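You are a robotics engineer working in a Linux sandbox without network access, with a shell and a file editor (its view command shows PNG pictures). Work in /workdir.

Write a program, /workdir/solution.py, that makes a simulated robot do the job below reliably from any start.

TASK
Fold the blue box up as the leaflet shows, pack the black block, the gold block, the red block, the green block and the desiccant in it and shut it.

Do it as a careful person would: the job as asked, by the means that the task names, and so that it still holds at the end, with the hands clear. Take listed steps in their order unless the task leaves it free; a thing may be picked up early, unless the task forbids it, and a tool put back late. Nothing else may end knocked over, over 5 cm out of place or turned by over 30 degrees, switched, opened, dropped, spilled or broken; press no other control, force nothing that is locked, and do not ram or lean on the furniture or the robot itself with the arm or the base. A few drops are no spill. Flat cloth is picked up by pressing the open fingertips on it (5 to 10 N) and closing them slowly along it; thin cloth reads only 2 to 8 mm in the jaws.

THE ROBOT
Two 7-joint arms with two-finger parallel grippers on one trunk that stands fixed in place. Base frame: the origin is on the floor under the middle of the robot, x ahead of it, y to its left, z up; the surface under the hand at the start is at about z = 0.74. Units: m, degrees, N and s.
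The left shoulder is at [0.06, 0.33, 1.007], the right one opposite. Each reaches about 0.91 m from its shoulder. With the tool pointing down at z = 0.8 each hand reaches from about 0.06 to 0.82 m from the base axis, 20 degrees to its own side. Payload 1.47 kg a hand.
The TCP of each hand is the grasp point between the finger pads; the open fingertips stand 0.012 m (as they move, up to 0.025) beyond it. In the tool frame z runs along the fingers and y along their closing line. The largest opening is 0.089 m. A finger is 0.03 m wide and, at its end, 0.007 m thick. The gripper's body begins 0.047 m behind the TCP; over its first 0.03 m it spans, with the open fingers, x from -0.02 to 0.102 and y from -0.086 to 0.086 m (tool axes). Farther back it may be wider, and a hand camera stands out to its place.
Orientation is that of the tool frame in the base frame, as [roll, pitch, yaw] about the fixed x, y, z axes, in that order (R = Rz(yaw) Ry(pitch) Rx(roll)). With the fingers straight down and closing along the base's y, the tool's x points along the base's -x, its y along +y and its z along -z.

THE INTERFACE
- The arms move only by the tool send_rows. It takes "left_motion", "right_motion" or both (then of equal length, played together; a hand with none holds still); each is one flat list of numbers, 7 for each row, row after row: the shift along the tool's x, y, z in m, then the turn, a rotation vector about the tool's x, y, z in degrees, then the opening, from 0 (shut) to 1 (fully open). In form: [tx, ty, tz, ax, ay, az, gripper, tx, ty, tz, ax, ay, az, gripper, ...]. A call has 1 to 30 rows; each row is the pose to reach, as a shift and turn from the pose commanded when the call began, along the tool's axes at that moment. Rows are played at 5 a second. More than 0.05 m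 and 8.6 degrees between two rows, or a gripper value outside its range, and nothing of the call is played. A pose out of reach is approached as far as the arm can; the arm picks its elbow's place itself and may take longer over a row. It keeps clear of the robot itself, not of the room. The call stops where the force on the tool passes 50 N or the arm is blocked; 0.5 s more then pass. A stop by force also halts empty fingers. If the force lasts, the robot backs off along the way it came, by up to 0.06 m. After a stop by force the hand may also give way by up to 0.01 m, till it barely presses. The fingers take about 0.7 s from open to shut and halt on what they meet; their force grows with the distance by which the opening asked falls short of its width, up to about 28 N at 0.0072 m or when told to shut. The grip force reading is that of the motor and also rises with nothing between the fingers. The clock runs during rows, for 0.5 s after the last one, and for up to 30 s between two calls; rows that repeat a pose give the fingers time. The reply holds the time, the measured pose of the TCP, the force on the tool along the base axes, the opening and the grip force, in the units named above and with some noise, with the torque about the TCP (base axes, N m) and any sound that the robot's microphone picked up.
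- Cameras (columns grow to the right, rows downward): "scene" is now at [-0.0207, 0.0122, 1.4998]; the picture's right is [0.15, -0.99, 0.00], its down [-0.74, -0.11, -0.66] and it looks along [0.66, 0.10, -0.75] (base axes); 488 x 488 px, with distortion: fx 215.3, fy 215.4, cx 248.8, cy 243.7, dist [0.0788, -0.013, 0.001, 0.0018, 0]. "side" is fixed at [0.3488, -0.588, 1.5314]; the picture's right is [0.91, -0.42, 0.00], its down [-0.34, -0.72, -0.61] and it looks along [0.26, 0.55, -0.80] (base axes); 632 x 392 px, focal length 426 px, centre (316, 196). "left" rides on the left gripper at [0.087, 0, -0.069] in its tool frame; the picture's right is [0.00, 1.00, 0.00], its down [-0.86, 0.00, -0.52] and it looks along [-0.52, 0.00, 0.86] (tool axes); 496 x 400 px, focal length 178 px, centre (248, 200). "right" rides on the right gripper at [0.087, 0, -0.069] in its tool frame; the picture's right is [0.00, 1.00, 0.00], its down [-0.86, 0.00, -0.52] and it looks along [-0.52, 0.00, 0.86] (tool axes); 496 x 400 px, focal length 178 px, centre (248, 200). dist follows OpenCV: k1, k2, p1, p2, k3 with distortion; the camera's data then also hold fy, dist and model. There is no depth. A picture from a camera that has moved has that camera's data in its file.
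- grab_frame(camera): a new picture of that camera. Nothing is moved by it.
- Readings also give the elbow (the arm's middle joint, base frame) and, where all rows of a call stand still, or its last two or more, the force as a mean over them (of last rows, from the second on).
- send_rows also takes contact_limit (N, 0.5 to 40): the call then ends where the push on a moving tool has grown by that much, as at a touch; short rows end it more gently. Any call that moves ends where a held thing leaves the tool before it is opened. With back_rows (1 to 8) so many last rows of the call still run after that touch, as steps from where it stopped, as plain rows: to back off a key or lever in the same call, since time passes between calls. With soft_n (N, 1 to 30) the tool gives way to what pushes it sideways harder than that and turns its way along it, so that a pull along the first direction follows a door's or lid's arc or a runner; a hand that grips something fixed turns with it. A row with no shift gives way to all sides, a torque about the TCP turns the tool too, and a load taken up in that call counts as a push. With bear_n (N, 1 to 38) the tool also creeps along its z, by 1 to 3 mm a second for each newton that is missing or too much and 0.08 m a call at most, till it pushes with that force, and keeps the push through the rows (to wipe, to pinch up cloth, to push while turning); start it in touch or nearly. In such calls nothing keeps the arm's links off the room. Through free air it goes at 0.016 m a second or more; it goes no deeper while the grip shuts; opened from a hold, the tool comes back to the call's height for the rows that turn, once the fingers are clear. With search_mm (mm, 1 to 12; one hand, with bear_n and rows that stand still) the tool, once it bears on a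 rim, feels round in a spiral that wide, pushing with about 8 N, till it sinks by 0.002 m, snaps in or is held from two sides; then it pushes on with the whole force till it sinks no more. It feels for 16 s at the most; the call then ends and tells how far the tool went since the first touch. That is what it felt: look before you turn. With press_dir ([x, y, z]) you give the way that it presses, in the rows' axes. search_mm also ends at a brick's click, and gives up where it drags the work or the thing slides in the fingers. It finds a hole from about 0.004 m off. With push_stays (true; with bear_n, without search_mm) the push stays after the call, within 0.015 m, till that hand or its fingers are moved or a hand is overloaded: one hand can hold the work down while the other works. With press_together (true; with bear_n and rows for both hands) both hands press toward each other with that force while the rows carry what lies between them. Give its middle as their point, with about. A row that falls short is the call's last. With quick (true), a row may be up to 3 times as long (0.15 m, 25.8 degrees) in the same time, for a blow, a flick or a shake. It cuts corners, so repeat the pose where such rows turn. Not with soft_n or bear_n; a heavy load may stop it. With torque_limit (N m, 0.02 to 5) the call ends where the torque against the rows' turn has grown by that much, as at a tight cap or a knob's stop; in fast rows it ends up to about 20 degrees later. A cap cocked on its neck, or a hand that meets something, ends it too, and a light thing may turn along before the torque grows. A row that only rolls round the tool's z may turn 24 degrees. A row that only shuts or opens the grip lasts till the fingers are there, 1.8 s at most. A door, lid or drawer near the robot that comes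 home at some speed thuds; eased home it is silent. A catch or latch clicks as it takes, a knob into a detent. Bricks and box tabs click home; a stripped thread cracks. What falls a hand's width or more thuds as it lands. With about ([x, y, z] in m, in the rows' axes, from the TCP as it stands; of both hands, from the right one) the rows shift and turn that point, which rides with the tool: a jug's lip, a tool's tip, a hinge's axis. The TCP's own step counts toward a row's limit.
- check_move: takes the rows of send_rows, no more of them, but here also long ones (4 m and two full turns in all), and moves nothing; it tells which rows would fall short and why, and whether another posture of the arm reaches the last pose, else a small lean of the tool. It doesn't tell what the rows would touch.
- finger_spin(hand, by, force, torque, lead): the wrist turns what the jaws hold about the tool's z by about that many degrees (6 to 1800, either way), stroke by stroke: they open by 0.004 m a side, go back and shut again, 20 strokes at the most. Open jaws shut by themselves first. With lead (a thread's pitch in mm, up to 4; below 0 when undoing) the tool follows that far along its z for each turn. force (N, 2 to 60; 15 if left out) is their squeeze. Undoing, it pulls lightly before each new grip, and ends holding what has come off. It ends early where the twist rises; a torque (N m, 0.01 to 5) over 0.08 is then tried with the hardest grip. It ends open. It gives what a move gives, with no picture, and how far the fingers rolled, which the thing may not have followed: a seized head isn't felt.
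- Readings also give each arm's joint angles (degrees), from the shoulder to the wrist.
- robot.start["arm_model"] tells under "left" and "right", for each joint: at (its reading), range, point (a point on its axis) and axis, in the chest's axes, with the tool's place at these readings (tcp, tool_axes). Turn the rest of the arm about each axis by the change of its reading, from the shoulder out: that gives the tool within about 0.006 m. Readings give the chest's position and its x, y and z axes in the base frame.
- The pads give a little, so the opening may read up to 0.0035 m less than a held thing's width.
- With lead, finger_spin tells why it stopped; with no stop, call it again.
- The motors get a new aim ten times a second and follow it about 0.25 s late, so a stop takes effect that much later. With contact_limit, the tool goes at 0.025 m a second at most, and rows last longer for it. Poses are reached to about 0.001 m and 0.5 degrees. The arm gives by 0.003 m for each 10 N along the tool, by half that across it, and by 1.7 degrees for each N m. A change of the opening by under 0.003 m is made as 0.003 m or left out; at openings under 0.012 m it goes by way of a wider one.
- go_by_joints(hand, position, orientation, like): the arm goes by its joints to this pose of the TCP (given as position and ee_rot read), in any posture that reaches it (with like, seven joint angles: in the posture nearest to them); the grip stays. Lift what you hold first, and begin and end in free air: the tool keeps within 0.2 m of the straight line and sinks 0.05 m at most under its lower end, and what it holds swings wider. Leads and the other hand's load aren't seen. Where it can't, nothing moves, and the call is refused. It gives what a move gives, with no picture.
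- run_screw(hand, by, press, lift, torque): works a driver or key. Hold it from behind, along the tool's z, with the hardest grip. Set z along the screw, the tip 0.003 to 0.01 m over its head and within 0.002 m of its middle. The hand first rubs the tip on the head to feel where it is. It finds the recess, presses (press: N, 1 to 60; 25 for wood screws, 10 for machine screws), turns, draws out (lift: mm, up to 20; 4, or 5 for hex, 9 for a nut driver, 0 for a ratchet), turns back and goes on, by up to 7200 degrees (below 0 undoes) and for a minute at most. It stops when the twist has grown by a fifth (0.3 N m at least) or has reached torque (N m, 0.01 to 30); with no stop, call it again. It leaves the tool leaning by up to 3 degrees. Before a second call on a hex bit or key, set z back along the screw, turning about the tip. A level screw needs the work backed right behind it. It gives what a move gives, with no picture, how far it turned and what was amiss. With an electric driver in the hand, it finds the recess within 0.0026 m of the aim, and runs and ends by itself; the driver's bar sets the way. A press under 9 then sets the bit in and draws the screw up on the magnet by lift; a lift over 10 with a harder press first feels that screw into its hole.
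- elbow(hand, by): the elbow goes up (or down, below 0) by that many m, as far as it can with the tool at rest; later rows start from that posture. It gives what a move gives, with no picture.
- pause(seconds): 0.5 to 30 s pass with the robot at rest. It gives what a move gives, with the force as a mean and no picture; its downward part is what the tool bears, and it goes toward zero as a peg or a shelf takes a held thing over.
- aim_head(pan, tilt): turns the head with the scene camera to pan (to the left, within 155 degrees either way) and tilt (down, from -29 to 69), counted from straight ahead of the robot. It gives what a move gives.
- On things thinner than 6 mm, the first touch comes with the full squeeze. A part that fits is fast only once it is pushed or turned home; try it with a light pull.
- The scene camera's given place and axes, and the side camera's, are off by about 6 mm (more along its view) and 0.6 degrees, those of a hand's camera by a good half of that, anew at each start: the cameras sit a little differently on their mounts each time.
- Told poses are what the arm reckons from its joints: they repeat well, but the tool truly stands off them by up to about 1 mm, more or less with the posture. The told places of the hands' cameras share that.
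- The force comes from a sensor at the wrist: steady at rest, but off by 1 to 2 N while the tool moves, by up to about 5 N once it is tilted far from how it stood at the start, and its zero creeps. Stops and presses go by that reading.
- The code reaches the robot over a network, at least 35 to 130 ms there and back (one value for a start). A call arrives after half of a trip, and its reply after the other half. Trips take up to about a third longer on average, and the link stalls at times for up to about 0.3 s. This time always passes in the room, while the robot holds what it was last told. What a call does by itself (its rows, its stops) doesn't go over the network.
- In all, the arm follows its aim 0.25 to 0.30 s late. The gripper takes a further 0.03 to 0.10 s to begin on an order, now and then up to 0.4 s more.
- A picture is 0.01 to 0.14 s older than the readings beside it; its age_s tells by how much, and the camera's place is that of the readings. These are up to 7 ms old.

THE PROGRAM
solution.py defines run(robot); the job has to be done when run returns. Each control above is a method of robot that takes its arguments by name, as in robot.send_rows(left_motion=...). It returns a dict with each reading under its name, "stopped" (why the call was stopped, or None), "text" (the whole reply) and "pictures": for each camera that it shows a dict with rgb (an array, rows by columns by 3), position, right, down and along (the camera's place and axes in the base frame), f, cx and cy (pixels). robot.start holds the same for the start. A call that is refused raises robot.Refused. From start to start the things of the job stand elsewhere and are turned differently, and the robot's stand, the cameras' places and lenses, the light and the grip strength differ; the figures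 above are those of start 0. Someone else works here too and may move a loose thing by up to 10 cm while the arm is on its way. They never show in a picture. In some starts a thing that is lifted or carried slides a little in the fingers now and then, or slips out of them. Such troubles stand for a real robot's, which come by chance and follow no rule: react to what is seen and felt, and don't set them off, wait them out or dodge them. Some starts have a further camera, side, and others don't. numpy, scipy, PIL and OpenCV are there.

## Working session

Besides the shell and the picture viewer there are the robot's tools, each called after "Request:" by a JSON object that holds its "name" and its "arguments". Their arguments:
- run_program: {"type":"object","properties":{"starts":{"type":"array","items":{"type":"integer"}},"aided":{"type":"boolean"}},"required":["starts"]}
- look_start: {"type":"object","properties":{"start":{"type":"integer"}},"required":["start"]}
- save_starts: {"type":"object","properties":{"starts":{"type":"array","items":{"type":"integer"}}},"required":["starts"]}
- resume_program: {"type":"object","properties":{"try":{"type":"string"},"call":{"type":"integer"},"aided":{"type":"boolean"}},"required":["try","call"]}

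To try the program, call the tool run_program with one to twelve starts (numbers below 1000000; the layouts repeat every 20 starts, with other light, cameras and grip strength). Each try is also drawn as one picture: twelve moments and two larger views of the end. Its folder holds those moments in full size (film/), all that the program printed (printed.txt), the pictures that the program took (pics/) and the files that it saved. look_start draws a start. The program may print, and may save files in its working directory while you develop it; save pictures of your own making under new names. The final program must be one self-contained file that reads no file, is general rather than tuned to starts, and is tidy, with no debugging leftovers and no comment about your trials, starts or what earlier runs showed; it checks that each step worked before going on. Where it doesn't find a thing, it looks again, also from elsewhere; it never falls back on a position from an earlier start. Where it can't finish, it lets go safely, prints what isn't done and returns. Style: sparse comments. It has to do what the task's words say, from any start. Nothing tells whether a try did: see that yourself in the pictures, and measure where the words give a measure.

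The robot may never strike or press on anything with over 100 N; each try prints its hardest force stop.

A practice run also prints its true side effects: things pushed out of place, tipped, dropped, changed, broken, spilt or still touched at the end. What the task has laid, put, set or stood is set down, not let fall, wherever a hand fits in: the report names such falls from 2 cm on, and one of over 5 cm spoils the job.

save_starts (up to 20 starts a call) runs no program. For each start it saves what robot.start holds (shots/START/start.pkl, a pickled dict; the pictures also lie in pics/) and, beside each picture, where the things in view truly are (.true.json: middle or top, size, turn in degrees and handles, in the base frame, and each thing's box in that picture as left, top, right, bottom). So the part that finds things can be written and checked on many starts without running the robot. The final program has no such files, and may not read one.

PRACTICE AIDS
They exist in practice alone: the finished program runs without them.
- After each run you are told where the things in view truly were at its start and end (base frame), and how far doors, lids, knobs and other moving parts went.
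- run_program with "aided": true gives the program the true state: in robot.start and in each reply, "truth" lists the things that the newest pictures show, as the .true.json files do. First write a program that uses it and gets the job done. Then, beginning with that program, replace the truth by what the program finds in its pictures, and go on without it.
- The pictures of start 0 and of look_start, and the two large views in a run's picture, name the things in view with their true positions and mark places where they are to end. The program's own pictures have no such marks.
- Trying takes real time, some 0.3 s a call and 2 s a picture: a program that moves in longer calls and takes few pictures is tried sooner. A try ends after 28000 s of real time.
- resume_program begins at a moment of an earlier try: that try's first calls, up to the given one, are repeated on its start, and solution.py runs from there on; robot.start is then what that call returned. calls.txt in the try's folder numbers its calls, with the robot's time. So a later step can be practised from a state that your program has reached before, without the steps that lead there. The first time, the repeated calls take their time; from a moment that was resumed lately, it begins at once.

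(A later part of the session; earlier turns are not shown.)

View /workdir/runs/061_start15/film.png

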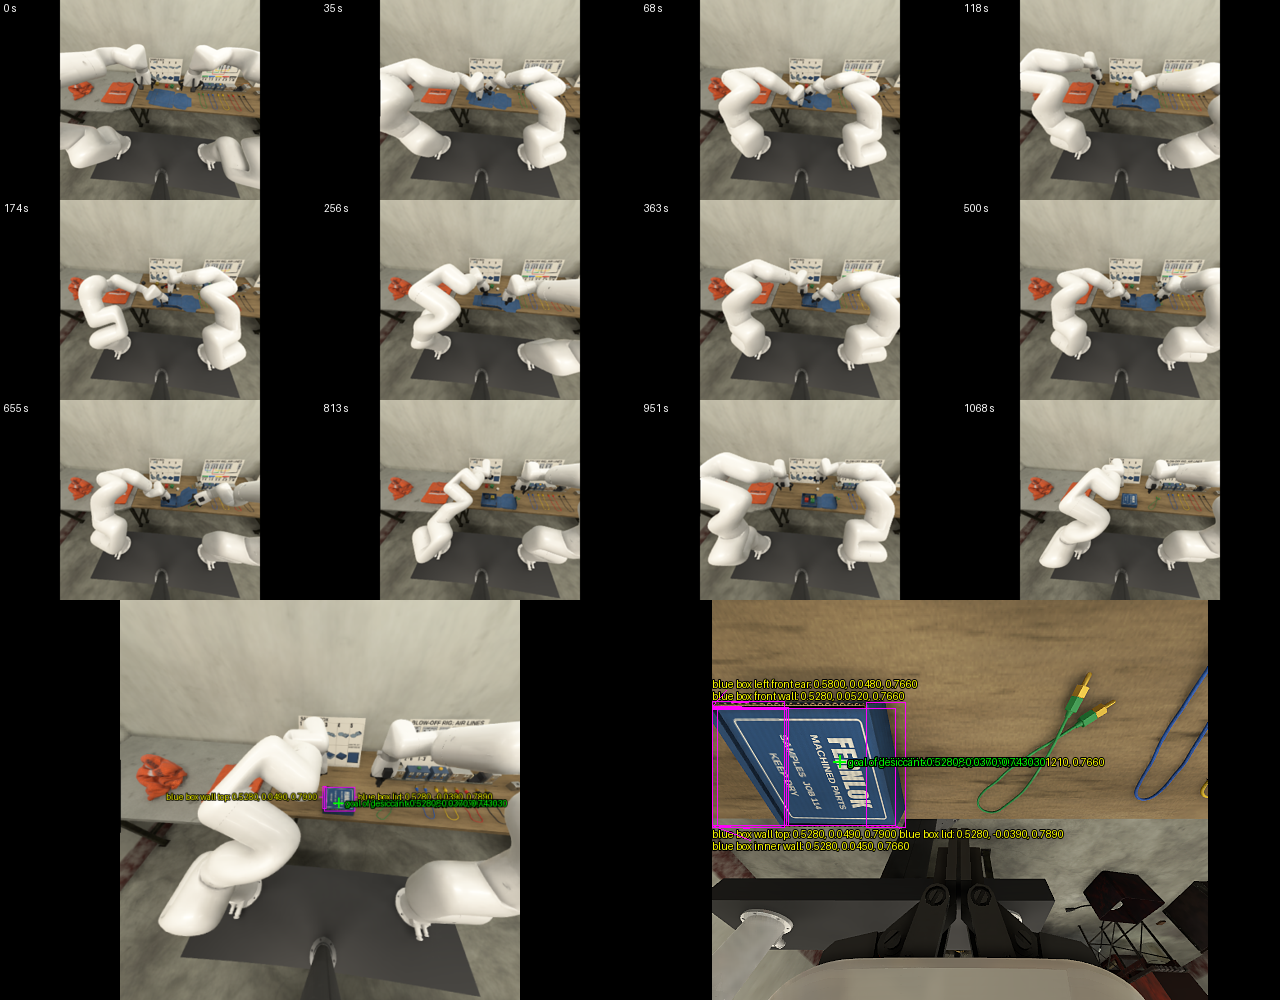

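```bash
cd /workdir && ls && wc -l core.py eyes.py things.py job.py dev.py fold.py lid2.py pack2.py main.py && cat core.py eyes.py
```

```text
__pycache__
core.py
dev.py
ed.py
eyes.py
faults.py
fold.py
job.py
kin.py
last.sh
lay.py
lib0.py
lid.py
lid2.py
main.py
mk.sh
mont.py
old
pack.py
pack2.py
pics
rd.py
rect.py
runs
shots
sm.py
solution.py
st.py
start0
steps.py
t1.py
t10.py
t11.py
t12.py
t13.py
t2.py
t3.py
t4.py
t5.py
t6.py
t7.py
t8.py
t9.py
t9b.py
t_common.py
t_plan.py
things.py
v
  278 core.py
  259 eyes.py
  150 things.py
  136 job.py
   42 dev.py
  288 fold.py
  193 lid2.py
  210 pack2.py
   81 main.py
 1637 total
"""Folds the blue roll-end box from its flat blank, packs it and shuts it.

Lengths are in mm. Most places are given in the box's frame: the origin is under the middle of its
base, u (x) runs across it away from the robot, v (y) toward its front wall, and z up from the bench.
"""
import re
from contextlib import suppress

import numpy as np
import cv2
from scipy.ndimage import median_filter
from scipy.optimize import least_squares
from scipy.spatial.transform import Rotation as Rot

HANDS = ('left', 'right')
OTHER = {'left': 'right', 'right': 'left'}
OWN = {'left': 1, 'right': -1}
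X, Y, Z = np.eye(3)
STROKE = 88.8


class Mishap(Exception):
    """A step went wrong and may be tried again."""


class Failed(Exception):
    """The job can't be finished."""


def vec(*a):
    return np.array(a, float)


def cos(a):
    return np.cos(np.radians(a))


def sin(a):
    return np.sin(np.radians(a))


def bearing(p):
    return np.degrees(np.arctan2(p[1], p[0]))


def wrap(a, period=360.):
    return (a + period / 2) % period - period / 2


def turn(axis, deg):
    return Rot.from_rotvec(np.radians(deg) * np.asarray(axis, float)).as_matrix()


# ---------------------------------------------------------------- the hands

def tool(cam, lean=0., toward=0.):
    """Fingers down, camera at azimuth cam, wrist leaning toward an azimuth."""
    return turn(vec(-sin(toward), cos(toward), 0), lean) @ turn(Z, cam) @ np.diag([1., -1, -1])


def tip_length(g):
    """How far the fingertips stand beyond the TCP at an opening."""
    return np.sqrt(52.5 ** 2 - (44.4 * g - 9.7) ** 2) - 27.4


def pad(point, R, g, side):
    """Way point that puts the end of the pad on the given side at a point."""
    y = R[:, 1] * np.sign(R[:, 1] @ side)
    return np.asarray(point, float) - y * g * STROKE / 2, R, g


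def hand_points(width):
    """Points on the outline of a hand, in the tool's axes from its tip."""
    s = np.arange(0, 80, 5.)
    out = width / 2 + np.interp(s, (0, 18, 22, 40, 46, 52, 61), (6.7, 6.7, 12.5, 13, 20, 30, 38))
    points = [(x, side * y, -d) for d, y in zip(s, out) for side in (-1, 1) for x in (-15, -5, 5, 15)]
    points += [(x, side * width / 2, 0) for side in (-1, 1) for x in (-15, 0, 15)]
    for d in np.arange(60, 260, 12.):
        a, b = np.interp(d, (60, 90, 160), (22, 24, 48)), np.interp(d, (60, 90, 110), (45, 58, 48))
        points += [(a * np.clip(1.2 * cos(t), -1, 1), b * sin(t), -d) for t in range(0, 360, 30)]
    points += [(x, y, -d) for x in (72, 87, 102) for y in (-16, 0, 16) for d in (70, 85, 102)]
    points += [(x, 0, -d) for x, d in ((65, 105), (55, 120), (45, 135))]
    return np.array(points, float)


class Arms:
    """Moves the fingertips through way points (tip, axes, opening) in a movable frame."""

    def __init__(self, robot):
        self.robot, self.last, self.clicks = robot, robot.start, 0
        self.origin, self.axes = np.zeros(3), np.eye(3)
        self.aim = {h: self.measured(h) for h in HANDS}
        self.grip = {h: min(1., self.width(h) / STROKE) for h in HANDS}
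        self.zero = {h: np.zeros(3) for h in HANDS}
        chest, axes = np.array(self.last['chest position']), np.array(self.last['chest axes'])
        self.shoulder = {h: 1000 * (chest + axes.T @ self.last['arm_model'][h]['point'][0]) for h in HANDS}

    def call(self, name, **args):
        try:
            reply = getattr(self.robot, name)(**args)
        except self.robot.Refused as refusal:
            raise Mishap(str(refusal))
        self.last = {**self.last, **reply}
        self.clicks += sum(line.count('click') for line in re.findall('heard:.*', reply['text']))
        return reply  #D

    def measured(self, h):
        return (1000 * np.array(self.last[h + '_position']),
                Rot.from_euler('xyz', self.last[h + '_ee_rot'], degrees=True).as_matrix())

    def width(self, h):
        return 1000 * self.last[h + '_width']

    def force(self, h):
        return self.axes.T @ (np.array(self.last[h + '_ft_force']) - self.zero[h])

    def tare(self, *hands):
        """In free air: take the pose as read for the pose commanded, and zero the force."""
        for h in hands:
            self.aim[h] = self.measured(h)
            self.zero[h] = np.array(self.last[h + '_ft_force'])

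    def inside(self, point):
        return self.axes.T @ (point - self.origin)

    def local(self, p, R, g):
        return self.inside(p + R[:, 2] * tip_length(g)), self.axes.T @ R, g

    def way(self, h, measured=False):
        return self.local(*self.measured(h) if measured else self.aim[h], self.grip[h])

    def tip(self, h):
        return self.way(h, True)[0]

    def bodies(self, h):
        """A hand's fingers, body and camera and its forearm, as clouds of points in the base frame."""
        p, R = self.measured(h)
        shape = hand_points(self.width(h) + 4)
        points = (shape * (1.15, 1.15, 1) + Z * tip_length(self.width(h) / STROKE)) @ R.T + p
        wrist, ball = p - 247 * R[:, 2], 55 * np.r_[np.eye(3), -np.eye(3)]
        arm = [c + ball for c in np.linspace(wrist, 1000 * np.array(self.last[h + '_elbow']), 6)]
        return [points[shape[:, 2] > -62], points[(shape[:, 2] <= -60) & (shape[:, 0] < 50)], points[shape[:, 0] > 40], np.vstack(arm)]

    def stretch(self, h, way, frame=None):
        """How far the arm is from being stretched out at a way point."""
        origin, axes = frame or (self.origin, self.axes)
        z = axes @ way[1][:, 2]
        wrist = origin + axes @ way[0] - z * (247 + tip_length(way[2])) - self.shoulder[h]
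        return 640 - np.hypot(np.linalg.norm(np.cross(wrist, z), axis=-1) - 76, wrist @ z)

    def poses(self, ways, step, twist):
        paths = {}
        for h, points in ways.items():
            path = [self.way(h)]
            for w in [points] if isinstance(points, tuple) else points:
                w = [old if new is None else new for new, old in zip(tuple(w) + (None, None), path[-1])]
                path.append((np.asarray(w[0], float), w[1], w[2]))
            paths[h] = path
        count = max(map(len, paths.values()))
        out = {h: [] for h in paths}
        for i in range(1, count):
            legs = {h: (p[min(i - 1, len(p) - 1)], p[min(i, len(p) - 1)]) for h, p in paths.items()}
            spin = {h: Rot.from_matrix(a[1].T @ b[1]).as_rotvec() for h, (a, b) in legs.items()}
            n = max(max(np.linalg.norm(b[0] - a[0]) / step, np.degrees(np.linalg.norm(spin[h])) / twist,
                        abs(b[2] - a[2]) / 0.25) for h, (a, b) in legs.items())
            if n < 1e-3 and i < count - 1:
                continue
            n = max(1, int(np.ceil(n - 1e-6)))
            for h, (a, b) in legs.items():
                for t in np.arange(1, n + 1) / n:
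                    R = a[1] @ Rot.from_rotvec(spin[h] * t).as_matrix()
                    g = a[2] + (b[2] - a[2]) * t
                    p = a[0] + (b[0] - a[0]) * t - R[:, 2] * tip_length(g)
                    out[h].append((self.origin + self.axes @ p, self.axes @ R, g))
        return out

    def rows(self, h, poses):
        p0, R0 = self.aim[h]
        return [float(x) for p, R, g in poses for x in
                (*R0.T @ (p - p0) / 1000, *Rot.from_matrix(R0.T @ R).as_rotvec(degrees=True), np.clip(g, 0, 1))]

    def go(self, step=35., twist=8., rest=0, carrying=False, slack=4., contact_limit=None, **ways):
        """Plays the ways of one hand or both; a stop, or falling short by more than slack, is a mishap."""
        poses = {h: p + p[-1:] * rest for h, p in self.poses(ways, step, twist).items()}
        while any(poses.values()):
            part = {h: p[:24] for h, p in poses.items()}
            self.call('send_rows', **{h + '_motion': self.rows(h, p) for h, p in part.items()},
                      **{'contact_limit': contact_limit} if contact_limit else {})
            stop = self.last['stopped']
            row = re.search(r'row (\d+)', stop or '')
            for h, p in part.items():
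                played = min(int(row.group(1)) if row else 24, len(p))
                short = re.search(h + r' hand out of reach.*', self.last['text'])
                self.aim[h] = self.measured(h) if stop or short else p[-1][:2]
                self.grip[h] = p[played - 1][2]
                poses[h] = poses[h][played:] or (p[-1:] if stop else [])
            # A stop also takes the push off a hand that stood still.
            for h in set(HANDS) - set(part) if stop else ():
                poses[h] = [(*self.aim[h], self.grip[h])] * len(poses[OTHER[h]])
                self.aim[h] = self.measured(h)
            if stop and (carrying or 'held thing' not in stop):
                raise Mishap(stop)
            if 1000 * max(map(float, re.findall(r'short by ([\d.]+) m', self.last['text'])), default=0) > slack:
                raise Mishap('a hand fell short of its aim')

    def shift(self, h, by, g=None, **args):
        self.go(**{h: (self.way(h)[0] + by, None, g)}, **args)

    def wait(self, seconds=0.5):
        self.call('pause', seconds=seconds)

    def posture(self, h, R):
        """The tool's tilt, and the camera's azimuth in the base frame as the wrist has to count it."""
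        tilt = Rot.align_vectors([-R[:, 2]], [Z])[0]
        cam = bearing(self.axes @ tilt.inv().as_matrix() @ R[:, 0])
        return np.append(tilt.as_rotvec(), wrap(cam + 25 * OWN[h]) - 25 * OWN[h])

    def swing(self, h, R):
        """Orientations on the way to R that turn the camera round as the wrist allows."""
        ends = self.posture(h, self.way(h)[1]), self.posture(h, R)
        return [Rot.from_rotvec(e[:3]).as_matrix() @ self.axes.T @ tool(e[3]) for e in np.linspace(*ends, 5)[1:]]

    def wound(self, h):
        """Whether the shoulder is bent the way in which its first joint ends before the arm is stretched."""
        q = self.last[h + '_joint angles']
        return q[1] < 0 and (abs(q[0]) > 50 or q[1] < -8) or abs(q[4]) > 130

    def unwind(self, h):
        side, height = OWN[h], max(self.measured(h)[0][2], self.origin[2] + 220)
        cam = np.clip(self.posture(h, self.way(h)[1])[3], -90, 90)
        spot = vec(*(self.shoulder[h] + vec(440, side * 30, 0))[:2], height)
        p, R = self.way(h)[0], self.swing(h, self.axes.T @ tool(cam))
        p, goal = vec(*p[:2], height - self.origin[2]), self.inside(spot)
        self.go(**{h: [(p,)] + [(p + (goal - p) * (i + 1) / 4, Q) for i, Q in enumerate(R)]}, step=45, slack=300)
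        self.call('go_by_joints', hand=h, position=list((spot + vec(70, 0, -30)) / 1000),
                  orientation=[180., 0., float(cam)], like=[-4., 12., 0., 105., 0., 62., float(side * cam - 4)])
        self.tare(h)

    def travel(self, height=130., far=(), **goals):
        """Takes hands up, over and to a point above their goals, keeping them apart while they turn."""
        self.go(**{h: (vec(*self.way(h)[0][:2], max(self.way(h)[0][2], height)),) for h in HANDS}, step=45, slack=60)
        goals = {h: goals.get(h, self.way(h)) for h in HANDS}
        for h in HANDS:
            if self.wound(h) and (h in far or self.stretch(h, goals[h]) < 150):
                self.unwind(h)
        middle = sum(g[0][1] for g in goals.values()) / 2
        ways = {}
        for h in HANDS:
            a, (b, R, g) = self.way(h)[0], goals[h]
            b = vec(*b[:2], max(b[2], height))
            c, d = (vec(p[0], middle + OWN[h] * max(OWN[h] * (p[1] - middle), 140), p[2]) for p in (a, b))
            ways[h] = [(c,)] + [(c + (d - c) * (i + 1) / 4, Q, g) for i, Q in enumerate(self.swing(h, R))] + [(b,)]
        self.go(**ways, step=45, twist=8.4, rest=1, slack=60)
        self.tare(*HANDS)

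    def lower(self, h, way):
        """Goes to a way point, feeling for anything in the way over the last stretch."""
        back = self.way(h)[0] - way[0]
        self.go(**{h: (way[0] + back * 50 / max(np.linalg.norm(back), 50), *way[1:])})
        self.go(**{h: way}, step=10, rest=1, contact_limit=15)

    def press(self, h, point, R, force=25., bias=(0, 0, 0), g=0.):
        """Bears down on the card at a point, with no sideways drag but bias."""
        point = np.asarray(point, float) + Z * (15 * abs(R[2, 0]) + 5 * abs(R[2, 1]))
        self.lower(h, (point + Z * 8, R, g))
        self.tare(h)
        self.go(**{h: (point - Z * 2, R, g)}, step=5, rest=1)
        for goal in (0.6 * force,) + (force,) * 5:
            f = self.force(h) + np.asarray(bias) * goal / force
            more = goal - f[2]
            drag = f * (1 + max(more, 0) / max(f[2], 8.))
            if goal == force and abs(more) < 2.5 and np.hypot(*f[:2]) < 2.5:
                break
            self.shift(h, vec(*np.clip(0.7 * drag[:2], -8, 8), -np.clip(more / 2.2, -5, 5)), rest=1)

    def release(self, h, up=90):
        self.go(**{h: (self.tip(h) + Z * 2,)}, step=4)
        self.shift(h, Z * up, slack=30)


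# ---------------------------------------------------------------- the blank as a hinged model

SIDE = {1: 'far', -1: 'near'}
END = {1: 'front', -1: 'back'}


def blank():
    """Each panel's parent and flat outline, which begins with its crease. u runs across, v to the front."""
    strip = lambda a, b, root, end: [(-root, a), (root, a), (end, b), (-end, b)]
    panels = {'base': (None, strip(-86.5, 86.5, 81.5, 81.5)),
              'front wall': ('base', strip(86.5, 136, 82, 82)),
              'wall top': ('front wall', strip(136, 143, 82, 82)),
              'inner wall': ('wall top', strip(143, 190.5, 78.5, 76)),
              'back wall': ('base', strip(-86.5, -135.5, 81.5, 81.5)),
              'lid': ('back wall', strip(-135.5, -298.5, 77.5, 77.5)),
              'flap': ('lid', strip(-298.5, -340, 73, 61))}
    for s, side in SIDE.items():
        for name, parent, outline in (
                (' side', 'base', [(81.5, -83.5), (81.5, 84.5), (129.5, 84.5), (129.5, -83.5)]),
                (' front ear', side + ' side', [(84.5, 84.5), (128.5, 84.5), (128.5, 124), (118, 144), (84.5, 144)]),
                (' back ear', side + ' side', [(84.5, -83.5), (128.5, -83.5), (128.5, -119), (118.5, -139), (84.5, -139)]),
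                (' wing', 'lid', [(77.5, -141), (77.5, -291), (118.5, -276), (118.5, -185), (106, -162), (92, -149)])):
            panels[side + name] = parent, [(s * u, v) for u, v in outline]
    return panels


class Panel:
    def __init__(self, parent, outline):
        self.parent = parent
        self.corners = np.c_[outline, np.full(len(outline), 1.5)]
        self.edges = np.roll(self.corners, -1, 0) - self.corners
        normals = np.cross(self.edges, Z) / np.linalg.norm(self.edges, axis=1)[:, None]
        self.normals = normals * np.sign(normals[0] @ (self.corners[0] - self.corners.mean(0)))
        self.limits = (self.normals * self.corners).sum(1)
        self.axis = np.cross(Z, self.normals[0])
        rim = [(c + e * t, n) for c, e, n in zip(self.corners, self.edges, self.normals)
               for t in np.linspace(0, 1, int(np.linalg.norm(e) / 6) + 2)[1:-1]]
        self.rim, self.outward = np.array(rim).transpose(1, 0, 2)

    def holds(self, points):
        return (points @ self.normals.T <= self.limits).all(1)

    def meet(self, name, panels):
        """Marks which points of the rim are cut edges and which lie on a crease."""
        beside = {n: p.holds(self.rim + 3.5 * self.outward) for n, p in panels.items()}
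        self.cut = ~np.any(list(beside.values()), 0)
        self.creases = {name if n == self.parent else n: on for n, on in beside.items() if n == self.parent or panels[n].parent == name}


PANELS = {name: Panel(*shape) for name, shape in blank().items()}
for _name, _panel in PANELS.items():
    _panel.meet(_name, PANELS)


def frames(state):
    """Turn and shift that take each panel from the flat blank to where it is."""
    out = {'base': (turn(Z, state['yaw']), vec(state['x'], state['y'], state['z']))}
    for name, panel in PANELS.items():
        if panel.parent:
            (R, t), Q = out[panel.parent], turn(panel.axis, state[name])
            out[name] = R @ Q, t + R @ (panel.corners[0] - Q @ panel.corners[0])
    return out


def hits(poses, eye, points, beyond):
    """Which rays from the eye pass through a panel before the points, or at all."""
    met = np.zeros(len(points), bool)
    for name, (R, t) in poses.items():
        normals, limits = np.r_[PANELS[name].normals, [Z, -Z]], np.r_[PANELS[name].limits, 3, 0]
        rate = (points - eye) @ R @ normals.T + 1e-9
        k = (limits - normals @ ((eye - t) @ R)) / rate
        enter, leave = np.where(rate < 0, k, 0).max(1), np.where(rate > 0, k, np.inf).min(1)
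        met |= (enter < leave) & (beyond | ((1 - enter) * np.linalg.norm(points - eye, axis=1) > 2))
    return met


class View:
    """A picture with its camera; fix is the camera's shift (mm) and turn (degrees) on its mount."""

    def __init__(self, name, picture, width=0., fix=np.zeros(6), wood=None):
        self.name, self.fix, self.wood, self.kinds = name, fix, wood, None
        self.rgb = cv2.GaussianBlur(picture['rgb'].astype(np.float32), (0, 0), 0.6)
        self.told = 1000 * np.array(picture['position']), np.array([picture[k] for k in ('right', 'down', 'along')]).T
        self.f, self.centre = vec(picture['f'], picture.get('fy', picture['f'])), vec(picture['cx'], picture['cy'])
        self.dist = picture.get('dist')
        red, _, blue = self.rgb.transpose(2, 0, 1)
        self.tone = blue - red
        self.blue = np.clip((self.tone / (blue + red + 20) - 0.12) / 0.12, 0, 1)
        self.free = np.ones(red.shape, np.float32)
        if name in HANDS:
            hand = (hand_points(width + 2) + Z * tip_length(width / STROKE) - vec(87, 0, -69)) @ CAMERA_AXES
            finger = (hand[:, 2] > 20) & (hand_points(0)[:, 2] > -62)
            for side in (-1, 1):
                part = hand[finger & (side * hand[:, 0] > 0)]
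                hull = cv2.convexHull((part[:, :2] / part[:, 2:] * self.f + self.centre).astype(np.int32))
                cv2.fillConvexPoly(self.free, hull, 0)
            self.free[int(self.centre[1] + 0.66 * self.f[1]):] = 0
        self.free = cv2.erode(self.free, np.ones((9, 9)), borderValue=0)

    def hide(self, points):
        """Leaves out the part of the picture that a convex body covers."""
        p, R = self.pose()
        points = points[(points - p) @ R[:, 2] > 15]
        if len(points) > 2:
            cv2.fillConvexPoly(self.free, cv2.convexHull(np.int32(self.project(points))), 0)

    def pose(self):
        p, R = self.told
        return p + R @ self.fix[:3], R @ Rot.from_rotvec(self.fix[3:], degrees=True).as_matrix()

    def project(self, points):
        p, R = self.pose()
        c = (points - p) @ R
        xy = c[..., :2] / np.maximum(c[..., 2:], 1.)
        if self.dist is not None:
            k1, k2, p1, p2, k3 = self.dist
            xy = np.clip(xy, -1.7, 1.7)
            r2 = (xy ** 2).sum(-1, keepdims=True)
            xy = xy * (1 + r2 * (k1 + r2 * (k2 + r2 * k3)) + 2 * (xy @ vec(p2, p1))[..., None]) + r2 * vec(p2, p1)
        return xy * self.f + self.centre - 0.5

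    @staticmethod
    def read(image, pixels):
        flat = np.clip(pixels, -9, 9999).astype(np.float32).reshape(len(pixels), -1, 2)
        return cv2.remap(image, flat, None, cv2.INTER_LINEAR).reshape(pixels.shape[:-1] + image.shape[2:])

    def across(self, points, along, outward):
        """Pixels of edge points and the directions that lead out of the edge there."""
        at = self.project(points)
        tangent = self.project(points + along) - at
        normal = tangent[:, ::-1] * (1, -1) / (np.linalg.norm(tangent, axis=1, keepdims=True) + 1e-9)
        return at, normal * np.sign(((self.project(points + outward) - at) * normal).sum(1, keepdims=True))

    def find_edges(self, image, at, normal, reach):
        """Offsets (pixels) to where the image falls most steeply, and how steeply."""
        steps = np.arange(-reach - 1.5, reach + 1.6, 0.5)
        line = at[:, None] + normal[:, None] * steps[:, None]
        profile = self.read(image, line)
        fall = (profile[:, :-4] - profile[:, 4:]) * (self.read(self.free, line[:, 2:-2]) > 0.9)
        i = 1 + (fall * (1 - 0.35 * (steps[2:-2] / reach) ** 2))[:, 1:-1].argmax(1)
        a, b, c = (fall[np.arange(len(i)), i + k] for k in (-1, 0, 1))
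        offset = steps[i + 2] + 0.5 * np.clip(0.5 * (c - a) / np.maximum(2 * b - a - c, 1e-3), -1, 1)
        return offset, b * (np.minimum(a, c) > 0)


CAMERA_AXES = np.array([[0, 1, 0], [-0.857, 0, -0.515], [-0.515, 0, 0.857]]).T


def outline(view, state, names=PANELS):
    """Points where a blue face should end in a view: panel, flat point, pixel, direction out."""
    poses, eye = frames(state), view.pose()[0]
    parts = []
    for name in names:
        panel, (R, t) = PANELS[name], poses[name]
        seen_from = (eye - t) @ R - panel.rim
        seen_from /= np.linalg.norm(seen_from, axis=1, keepdims=True)
        mitre = sum(on * np.tan(np.radians(min(state[crease], 100) / 2)) for crease, on in panel.creases.items())
        flat = panel.rim + 1.5 * np.sign(seen_from[:, 2:]) * (Z - mitre[:, None] * panel.outward)
        cut = panel.cut & ((seen_from * panel.outward).sum(1) > 0.45)
        parts.append((np.full(len(flat), list(PANELS).index(name)), flat, flat @ R.T + t, panel.outward @ R.T,
                      np.cross(panel.outward, Z) @ R.T, cut, (abs(seen_from[:, 2]) > 0.12) & (mitre * np.sign(seen_from[:, 2]) < 0.25)))
    index, flat, points, outward, along, cut, facing = map(np.concatenate, zip(*parts))
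    at, normal = view.across(points, along, outward)
    beside = np.cross(points - eye, along)
    beside *= (2.5 * np.sign((beside * outward).sum(1)) / np.linalg.norm(beside, axis=1))[:, None]
    bare = ~hits(poses, eye, points + beside, True)
    keep = (bare | cut) & facing & ~hits(poses, eye, points, False) & (view.read(view.free, at) > 0.9)
    return index[keep], flat[keep], at[keep], normal[keep]


def fit(views, state, loose, calibrate=False, reaches=(9, 5, 3, 2)):
    """Fits the values named in loose (with their spreads) to the edges in the views."""
    names = list(loose)
    cameras = sorted({v.name for v in views}) if calibrate else []
    spread = np.r_[[loose[n] for n in names], np.tile([4, 4, 4, 0.4, 0.4, 0.4], len(cameras))]
    prior = np.r_[[state[n] for n in names], np.zeros(6 * len(cameras))]

    def apply(x):
        values = prior + spread * x
        for v in views:
            if v.name in cameras:
                v.fix = values[len(names) + 6 * cameras.index(v.name):][:6]
        return {**state, **dict(zip(names, values))}

    def offsets(x):
        R, t = map(np.array, zip(*frames(apply(x)).values()))
        for v, i, flat, goal, normal in matches:
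            points = np.einsum('nij,nj->ni', R[i], flat) + t[i]
            yield v, points, ((v.project(points) - goal) * normal).sum(1)

    def misfit(x, scale):
        off = np.concatenate([part[2] for part in offsets(x)])
        return np.r_[x, np.sign(off) * scale * np.sqrt(np.log1p((off / scale) ** 2))]

    x = np.zeros(len(prior))
    for reach in reaches:
        matches, count = [], 0
        now = apply(x)
        for v in views:
            i, flat, at, normal = outline(v, now)
            if len(i):
                offset, fall = v.find_edges(v.tone, at, normal, reach)
                goal = at + normal * offset[:, None]
                good = (fall > 16) & (v.read(v.blue, goal - 2 * normal) > 0.5)
                matches.append((v, i[good], flat[good], goal[good], normal[good]))
                count += len(i)
        if sum(len(m[1]) for m in matches) < 25:
            return state, 0.
        result = least_squares(misfit, x, args=(0.25 * reach,), max_nfev=12)
        x = result.x
    close = np.concatenate([abs(off) < np.maximum(0.9, 1.3 * v.f[0] / np.linalg.norm(p - v.told[0], axis=1)) for v, p, off in offsets(x)])
    return apply(x), close.sum() / max(count, 100)


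GRID = np.stack(np.meshgrid(np.arange(100, 1050, 4.), np.arange(-800, 800, 4.), 0., indexing='ij'), -1)[:, :, 0]


def search(views, state, yaws):
    """Where on the table the box, folded as in state, covers the most blue."""
    maps = []
    for v in views:
        pixels = v.project(GRID + Z * (state['z'] + 3))
        maps.append(v.read((v.blue - 0.4 * (v.tone < -25)) * v.free, pixels))
    best = (0., state)
    for yaw in yaws:
        score = 0.
        for v, seen in zip(views, maps):
            eye, shade = v.pose()[0], np.zeros((201, 201), np.float32)
            for name, (R, t) in frames({**state, 'yaw': yaw}).items():
                rays = PANELS[name].corners @ R.T + t - eye
                ground = eye + rays * (state['z'] + 3 - eye[2]) / np.minimum(rays[:, 2:], -20)
                cv2.fillConvexPoly(shade, np.int32((ground[:, 1::-1] - (state['y'], state['x'])) / 4 + 100.5), 1)
            score = score + cv2.filter2D(seen, -1, shade, borderType=cv2.BORDER_CONSTANT)
        cell = np.unravel_index(score.argmax(), score.shape)
        if score[cell] > best[0]:
            best = score[cell], {**state, 'x': GRID[cell][0], 'y': GRID[cell][1], 'yaw': yaw}
    return best[1], 16 * best[0]


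def scan(views, state, name):
    """Turns a crease to where the edges of its panel, and of those on it, show best."""
    names = [name]
    for child, panel in PANELS.items():
        if panel.parent in names:
            names.append(child)

    def support(angle):
        score = 0.
        for v in views:
            _, _, at, normal = outline(v, {**state, name: angle}, names)
            if len(at):
                fall = v.find_edges(v.tone, at, normal, 2)[1]
                score += (np.clip(fall / 30, 0, 1) * v.read(v.blue, at - 3 * normal) - 0.25).sum()
        return score

    low, high = (-45, 6 if state[name] < 0 else 126) if 'ear' in name else (-6, 126)
    return {**state, name: max(np.arange(low, high, 1. if 'lid' in names else 3.), key=support)}
```

```bash
cd /workdir && cat things.py job.py dev.py
```

```text
# ---------------------------------------------------------------- the bench and the things on it

ITEMS = ('black block', 'gold block', 'red block', 'green block', 'desiccant')
SIZES = dict(zip(ITEMS, [(42, 36)] * 4 + [(36, 28)]))


def ramp(x, low, high):
    return np.clip((x - low) / (high - low), 0, 1)


def colours(view):
    """How much each pixel looks like each thing, judged against the wood of the bench."""
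    if not view.kinds:
        red, g, blue = np.log((view.rgb + 8) / (view.wood + 8)).astype(np.float32).transpose(2, 0, 1)
        r, b = red - g, blue - g
        wood = ramp(np.hypot(r, b), 0.17, 0.1)
        lit = wood * view.free
        g -= cv2.GaussianBlur(lit * g, (0, 0), 20) / (cv2.GaussianBlur(lit, (0, 0), 20) + 0.02)
        grey = ramp(b, 0.5, 0.38) * ramp(abs(r + 0.12), 0.3, 0.18)
        view.kinds = {'black block': grey * ramp(g, 0.3, 0.1) * ramp(b, 0.16, 0.25),
                      'gold block': ramp(b, -0.1, -0.35) * ramp(abs(r - 0.05), 0.35, 0.2),
                      'red block': ramp(r, 0.25, 0.6) * ramp(b, -0.3, -0.15),
                      'green block': ramp(r, -0.25, -0.6) * ramp(b, 0.2, 0),
                      'desiccant': grey * ramp(g, 0.15, 0.4) * ramp(b, 0.08, 0.18),
                      'wood': wood}
    return view.kinds


def plan_view(view, image, z):
    """An image as it falls on a level plane, and where the view sees that plane."""
    pixels = view.project(GRID + Z * z)
    seen = view.read(view.free, pixels)
    return view.read(image, pixels) * seen, seen


def disc(radius, hole=-1):
    distance = 4 * np.hypot(*np.mgrid[-16:17, -16:17])
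    inside = np.float32((distance <= radius) & (distance > hole))
    return inside / inside.sum()


def candidates(views, name, z, near):
    """Places where a patch of a thing's colour and size stands free on the bench or in the box."""
    width, height = SIZES[name]
    sums = np.zeros((3,) + GRID.shape[:2], np.float32)
    for v in views:
        kinds = colours(v)
        alike, seen = plan_view(v, kinds[name], z + height)
        sums += alike, plan_view(v, np.maximum(kinds['wood'], v.blue), z + height)[0], seen
    blur = lambda image, kernel: cv2.filter2D(image, -1, kernel)
    top, around = (blur(sums[0], k) / (blur(sums[2], k) + 0.2) for k in (disc(width / 2 - 2), disc(width + 14, width)))
    ground = blur(sums[1], disc(60, 36)) / (blur(sums[2], disc(60, 36)) + 0.2)
    score = (top - around) * ramp(ground, 0.1, 0.4) * (abs(GRID - near - vec(140, -50, 0)) < (340, 520, 1e4)).all(2)
    found = []
    while len(found) < 3 and score.max() > 0.2:
        cell = np.unravel_index(score.argmax(), score.shape)
        found.append(GRID[cell] + Z * z)
        score[np.linalg.norm(GRID - GRID[cell], axis=2) < 40] = 0
    return found


def rim(name, eye, sides):
    """Points on the outline of a thing's top, or of its sides too, with the directions along and out of it."""
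    width, height = SIZES[name]
    if name == 'desiccant':
        out = np.array([(cos(a), sin(a), 0) for a in range(0, 360, 15)])
        return out * width / 2 + Z * height, np.cross(Z, out), out
    half, points = vec(width - 1.4, width - 1.4, height - 0.6) / 2, []
    faces = [s * axis for axis in (X, Y, Z) for s in (1, -1)]
    lit = [(eye - Z * half - f * half) @ f > 0 if sides else f[2] > 0 for f in faces]
    for f, a in zip(faces, lit):
        for g, b in zip(faces, lit):
            if a and not b and f @ g == 0:
                points += [((Z + f + g + np.cross(f, g) * t) * half, np.cross(f, g), f + g) for t in np.linspace(-0.75, 0.75, 6)]
    return np.array(points).transpose(1, 0, 2)


def fit_rim(views, name, place, yaw, sides, spread=(15, 15, 0.01, 25)):
    """Fits a thing's outline; gives its foot, its turn and the share of the outline that shows."""
    prior, x = np.r_[place, yaw], np.zeros(4)
    near = min(np.linalg.norm(v.told[0] - place) / v.f[0] for v in views)

    def misfit(x, scale):
        now = prior + x * spread
        off = np.concatenate([((v.project(points @ turn(Z, now[3]).T + now[:3]) - goal) * normal).sum(1)
                              for v, points, goal, normal in matches])
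        return np.r_[x, np.sign(off) * scale * np.sqrt(np.log1p((off / scale) ** 2))]

    for reach in (8, 4, 2.5):
        now, matches, count = prior + x * spread, [], 0
        R = turn(Z, now[3])
        for v in views:
            points, along, out = rim(name, (v.pose()[0] - now[:3]) @ R, sides)
            at, normal = v.across(points @ R.T + now[:3], along @ R.T, out @ R.T)
            offset, fall = v.find_edges(colours(v)[name], at, normal, reach)
            good = fall > 0.35
            matches.append((v, points[good], (at + normal * offset[:, None])[good], normal[good]))
            count += (v.read(v.free, at) > 0.9).sum()
        if sum(len(m[1]) for m in matches) < 10:
            return place, yaw, 0.
        result = least_squares(misfit, x, args=(0.3 * reach,), max_nfev=10)
        x = result.x
    now = prior + x * spread
    return now[:3], wrap(now[3], 90), (abs(misfit(x, 99)[4:]) < max(1.2, 1.7 / near)).sum() / max(count, 24)


def fit_item(views, name, places, yaw=0.):
    """The best fit of a thing near any of the places."""
    turns, coloured = (0,) if name == 'desiccant' else (0, 30, -30), name not in ('black block', 'desiccant')
    fits = [fit_rim(views, name, place, yaw + a, sides) for place in places for a in turns for sides in {False, coloured}]
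    return max(fits, key=lambda f: f[2], default=(None, 0, 0.))


def find_item(views, name, levels, near):
    return fit_item(views, name, [place for z in levels for place in candidates(views, name, z, near)])


def shows(view, name, place):
    """How much of a thing's top a view shows where it should be."""
    width, height = SIZES[name]
    ring = place + np.array([(0.3 * width * cos(a), 0.3 * width * sin(a), height) for a in range(0, 360, 15)])
    return view.read(colours(view)[name] * view.free, view.project(ring)).mean()


class Bench:
    """The free top of the bench: its near edge, what bounds it behind, and the room round each place."""

    def __init__(self, views, state, items):
        wood = np.max([plan_view(v, cv2.erode(colours(v)['wood'], np.ones((2, 2))), state['z'])[0] for v in views], 0) > 0.5
        xs, self.ys = GRID[:, 0, 0], GRID[0, :, 1]
        flat = (GRID.reshape(-1, 3) - vec(state['x'], state['y'], 0)) @ turn(Z, state['yaw'])
        card = np.any([p.holds(flat) for p in PANELS.values()], 0).reshape(wood.shape)
        card = cv2.dilate(np.uint8(card), np.ones((5, 5))) > 0
        solid = cv2.morphologyEx(np.uint8(wood), cv2.MORPH_OPEN, np.ones((3, 3))) > 0
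        columns = (solid.sum(0) > 12) & (abs(self.ys - state['y']) < 550)
        self.edge = np.percentile(xs[solid.argmax(0)][columns], 25) - 4
        for place, _ in items.values():
            card |= np.linalg.norm(GRID - place * (1, 1, 0), axis=2) < 36
        top = cv2.morphologyEx(np.uint8(solid | card), cv2.MORPH_CLOSE, np.ones((7, 7))) > 0
        behind = ~top & (xs > self.edge + 200)[:, None]
        self.wall = median_filter(np.where(columns & behind.any(0), xs[behind.argmax(0)], 2000.), 5)
        self.map = wood | card | (xs < self.edge + 10)[:, None]
        self.map = cv2.morphologyEx(np.uint8(self.map), cv2.MORPH_OPEN, np.ones((2, 2)))
        self.map = 4 * (cv2.distanceTransform(self.map, cv2.DIST_L2, 5) - cv2.distanceTransform(1 - self.map, cv2.DIST_L2, 5))

    def room(self, points):
        """Distance from points to the nearest thing lying on the bench, other than the things to pack."""
        return View.read(self.map, (points[..., 1::-1] - GRID[0, 0, 1::-1]) / 4)


# ---------------------------------------------------------------- keeping track of the box

class Job(Arms):
    def __init__(self, robot):
        super().__init__(robot)
        self.box = {**dict.fromkeys(PANELS, 0.), 'x': 480., 'y': 0., 'z': 740., 'yaw': 0.}
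        self.fix, self.wood, self.items = {}, {}, {}
        self.bench, self.views, self.worked = None, [], set()
        self.adopt(self.box)

    def adopt(self, box):
        """Takes the box to lie so; what is in it goes along."""
        R, t = frames(box)['base']
        for name, (place, yaw) in self.items.items():
            if abs(self.inside(place)).max() < 75:
                self.items[name] = t + R @ self.inside(place), yaw + box['yaw'] - self.box['yaw']
        self.box, self.axes, self.origin = box, R, t

    def look(self, *cameras):
        views = []
        for name in cameras or HANDS:
            self.call('grab_frame', camera=name)
            views.append(View(name, self.last['pictures'][name], self.width(name) if name in HANDS else 0.,
                              self.fix.get(name, np.zeros(6)), self.wood.get(name)))
            for h in set(HANDS) - {name}:
                for body in self.bodies(h):
                    views[-1].hide(body)
        return views

    def top(self):
        """A height at which the hands pass over the box."""
        return max(130., 35 + max((PANELS[n].corners @ R.T + t)[:, 2].max() for n, (R, t) in frames(self.box).items()) - self.box['z'])

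    def hover(self, height=170., u=0., cams=None):
        goals = {}
        for h, v in zip(HANDS, (120, -180)):
            cam = self.posture(h, self.way(h)[1])[3] if cams is None else -OWN[h] * cams
            goals[h] = vec(u, v, max(height, self.top())), self.axes.T @ tool(cam), self.grip[h] if cams is None else 0.
        self.travel(self.top(), **goals)

    def survey(self):
        """Finds the blank, calibrates the hands' cameras on it, and maps the bench."""
        views = [View(n, p, self.width(n) if n in HANDS else 0.) for n, p in self.last['pictures'].items() if n != 'side']
        for pan in (0, 35, -35, None):
            box, area = search(views, self.box, np.arange(-60, 61, 3.))
            if area > 60000:
                break
            if pan is None:
                raise Failed('the blank is not in sight')
            self.call('aim_head', pan=pan, tilt=50)
            views += self.look('scene')
        self.adopt({**box, 'yaw': 0., 'y': box['y'] + 70 * (1 - cos(box['yaw']))})
        for h in HANDS:
            self.unwind(h)
        for _ in range(3):
            views = []
            for height, u, cams in ((220, 70, 165), (200, 50, 90), (150, 10, 0)):
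                self.hover(height, u, cams)
                views += self.look()
            box, share = fit(views, search(views, box, box['yaw'] + np.arange(-30, 31, 3.))[0], dict(x=20, y=20, z=1, yaw=5), True)
            self.adopt(box)
            self.note('survey %.2f' % share, *[fm(v.fix) for v in views[:2]])  #D
            if share > 0.85:
                break
        else:
            raise Failed("the blank doesn't show its whole outline")
        for h in HANDS:
            own = [v for v in views if v.name == h]
            ring = np.vstack([v.read(v.rgb, at + 9 * normal) for v in own for _, _, at, normal in [outline(v, box)]])
            self.fix[h], self.wood[h] = own[0].fix, np.median(ring[ring[:, 0] / (ring[:, 2] + 1) >= np.median(ring[:, 0] / (ring[:, 2] + 1))], 0)
            for v in own:
                v.wood = self.wood[h]
        self.spot(views, ITEMS)
        self.bench = Bench(views, box, self.items)

    def spot(self, views, names, levels=(0,)):
        """Notes where the things are that show well enough in the views."""
        for name in names:
            place, yaw, share = find_item(views, name, self.box['z'] + vec(*levels), self.origin)
            self.note_item(name, place, yaw, share)  #D
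            if share > 0.5:
                self.items[name] = place, yaw
            else:
                self.items.pop(name, None)

    def locate(self, *creases):
        """Measures where the box is and how the creases named stand."""
        views = self.views = self.look()
        self.worked |= set(creases)
        loose = {**dict(x=10, y=10, yaw=3), **dict.fromkeys(sorted(self.worked), 3)}
        fits = []
        for lost in (False, True):
            box = search(views, self.box, self.box['yaw'] + np.arange(-32, 33, 4.))[0] if lost else self.box
            box = fit(views, box, dict(x=10, y=10, yaw=3), reaches=(12, 6, 3))[0]
            if creases:
                expected, share = fit(views, box, loose, reaches=(6, 3, 2))
                fits.append((expected, share - 0.05 - 0.08 * lost))
            for name in creases:
                box = scan(views, box, name)
            box, share = fit(views, box, loose, reaches=(6, 3, 2))
            fits.append((box, share - 0.08 * lost))
            best = max(fits, key=lambda f: f[1])
            if best[1] > 0.66:
                break
        self.note_box(*best)  #D
        moved = np.hypot(best[0]['x'] - self.box['x'], best[0]['y'] - self.box['y'])
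        if best[1] < (0.4 if moved < 6 and not creases else 0.5):
            raise Mishap('the box is not as expected')
        self.adopt(best[0])

    def confirm(self, hidden=False):
        """Checks that the box still lies where it did, unless the hands are known to hide much of it."""
        before = self.origin
        with suppress(*[Mishap] * hidden):
            self.locate()
        if np.linalg.norm(self.origin - before) > 12:
            raise Mishap('the box has been moved')

    def review(self, *creases):
        """Looks at the box from above, and from other places if that doesn't show it."""
        for place in ((170, 0), (260, 30, 0), (300, 60, 70), (340, -60, 0)):
            try:
                self.hover(*place)
                return self.locate(*creases)
            except Mishap:
                creases = tuple(n for n in PANELS if n in self.worked and (n in creases or place[0] > 280))
        raise Failed('the box is not in sight')

    def station(self, holder, spot, R, force, worker, start, bias=(0, 0, 0)):
        """Puts one hand down on the base to hold it, and the other above where it is to begin."""
        self.travel(self.top(), (worker,), **{holder: (vec(*spot, 0), R, 0.), worker: start})
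        self.confirm()
        self.press(holder, (*spot, 3), R, force, bias)
        self.confirm(hidden=True)

import pickle, time
_t0 = time.time()
_log = open('log.txt', 'w'); _rec = open('rec.pkl', 'wb')
def print(*a): _log.write(' '.join(str(x) for x in a)+'\n'); _log.flush()
def fm(a): return '['+' '.join('%.0f' % x if abs(x) >= 20 else '%.1f' % x for x in a)+']'
def short(n): return ''.join(w[0] for w in n.split()).upper() if ' ' in n else n

class Dev(Job):
    def __init__(s, robot):
        s.T = {}; super().__init__(robot); s.keep(robot.start)
    def keep(s, o):
        for t in o.get('truth') or []:
            s.T[t['name'].replace('blue box ', '').replace('left', 'far').replace('right', 'near').replace('lid wing', 'wing').replace('lid flap', 'flap')] = dict(t, t=s.last['time'])
    def call(s, name, **args):
        try: o = super().call(name, **args)
        except Mishap as e: print('   REFUSED', name, e); raise
        s.keep(o); s.calls = getattr(s, 'calls', 0) + 1
        pickle.dump({k: v for k, v in o.items() if k not in ('pictures', 'truth') or name == 'grab_frame' and k != 'truth'} | {'call': name, 'box': s.box, 'fix': s.fix, 'wood': s.wood, 'T': {k: v for k, v in s.T.items() if s.last['time'] - v['t'] < 1}, 'time': s.last['time'], 'w': [s.width(h) for h in HANDS]}, _rec); _rec.flush()
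        odd = [l[:200] for l in o['text'].split('\n') if not l.startswith(('time', 'left_', 'right_', 'chest', 'head', 'left joints', 'right joints', 'stops so far')) and 'as much as was asked' not in l]
        if odd and name not in ('grab_frame', 'go_by_joints'): print('   !!', s.last['time'], odd)
    def fresh(s): return {k: v for k, v in s.T.items() if s.last['time'] - v['t'] < 0.9}
    def note(s, tag, *more, hands=(), names=()):
        T = s.fresh()
        if tag == 'STEP': more += ('call', s.calls, 'real %.0f cpu %.0f' % (time.time() - _t0, time.process_time()))
        print('%5.1f' % s.last['time'], tag, *more, *['%s%s F%s w%.0f' % (h[0], fm(s.tip(h)), fm(s.force(h)), s.width(h)) for h in hands],
              *['%s=%.0f' % (short(n), T[n]['now']) for n in names if n in T])
    def note_box(s, box, share):
        T = s.fresh(); b = T.get('blue box')
        e = fm([box['x'] - 1000 * b['centre'][0], box['y'] - 1000 * b['centre'][1], wrap(box['yaw'] - b['yaw'] + 180)]) if b else ''
        bad = ['%s=%.0f/%s' % (short(n), box[n], '%.0f' % T[n]['now'] if n in T else '') for n in PANELS if n != 'base' and (abs(box[n] - s.shown.get(n, 0)) > 3 or n in T and abs(box[n] - T[n]['now']) > 3.5)]
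        s.shown = dict(box)
        print('%5.1f' % s.last['time'], ' box', fm([box['x'], box['y'], box['yaw']]), '%.2f' % share, e, *bad)
    shown = {}
    def note_item(s, name, place, yaw, share):
        t = s.T.get(name)
        print('   ', name[:5], '%.2f' % share, *([] if place is None else [fm(place[:2]), fm([*(place[:2] - 1000 * vec(*t['centre'][:2])), wrap(yaw - t['yaw'], 90) * (name != 'desiccant')]) if t else '']))
    def unwind(s, h):
        q = s.last[h + '_joint angles']; super().unwind(h); s.note('unwind', h, fm(q[:3]), fm(s.last[h + '_joint angles']))

    def slip(s, h, path): pass
    def fault(s, what, again, args): pass
```

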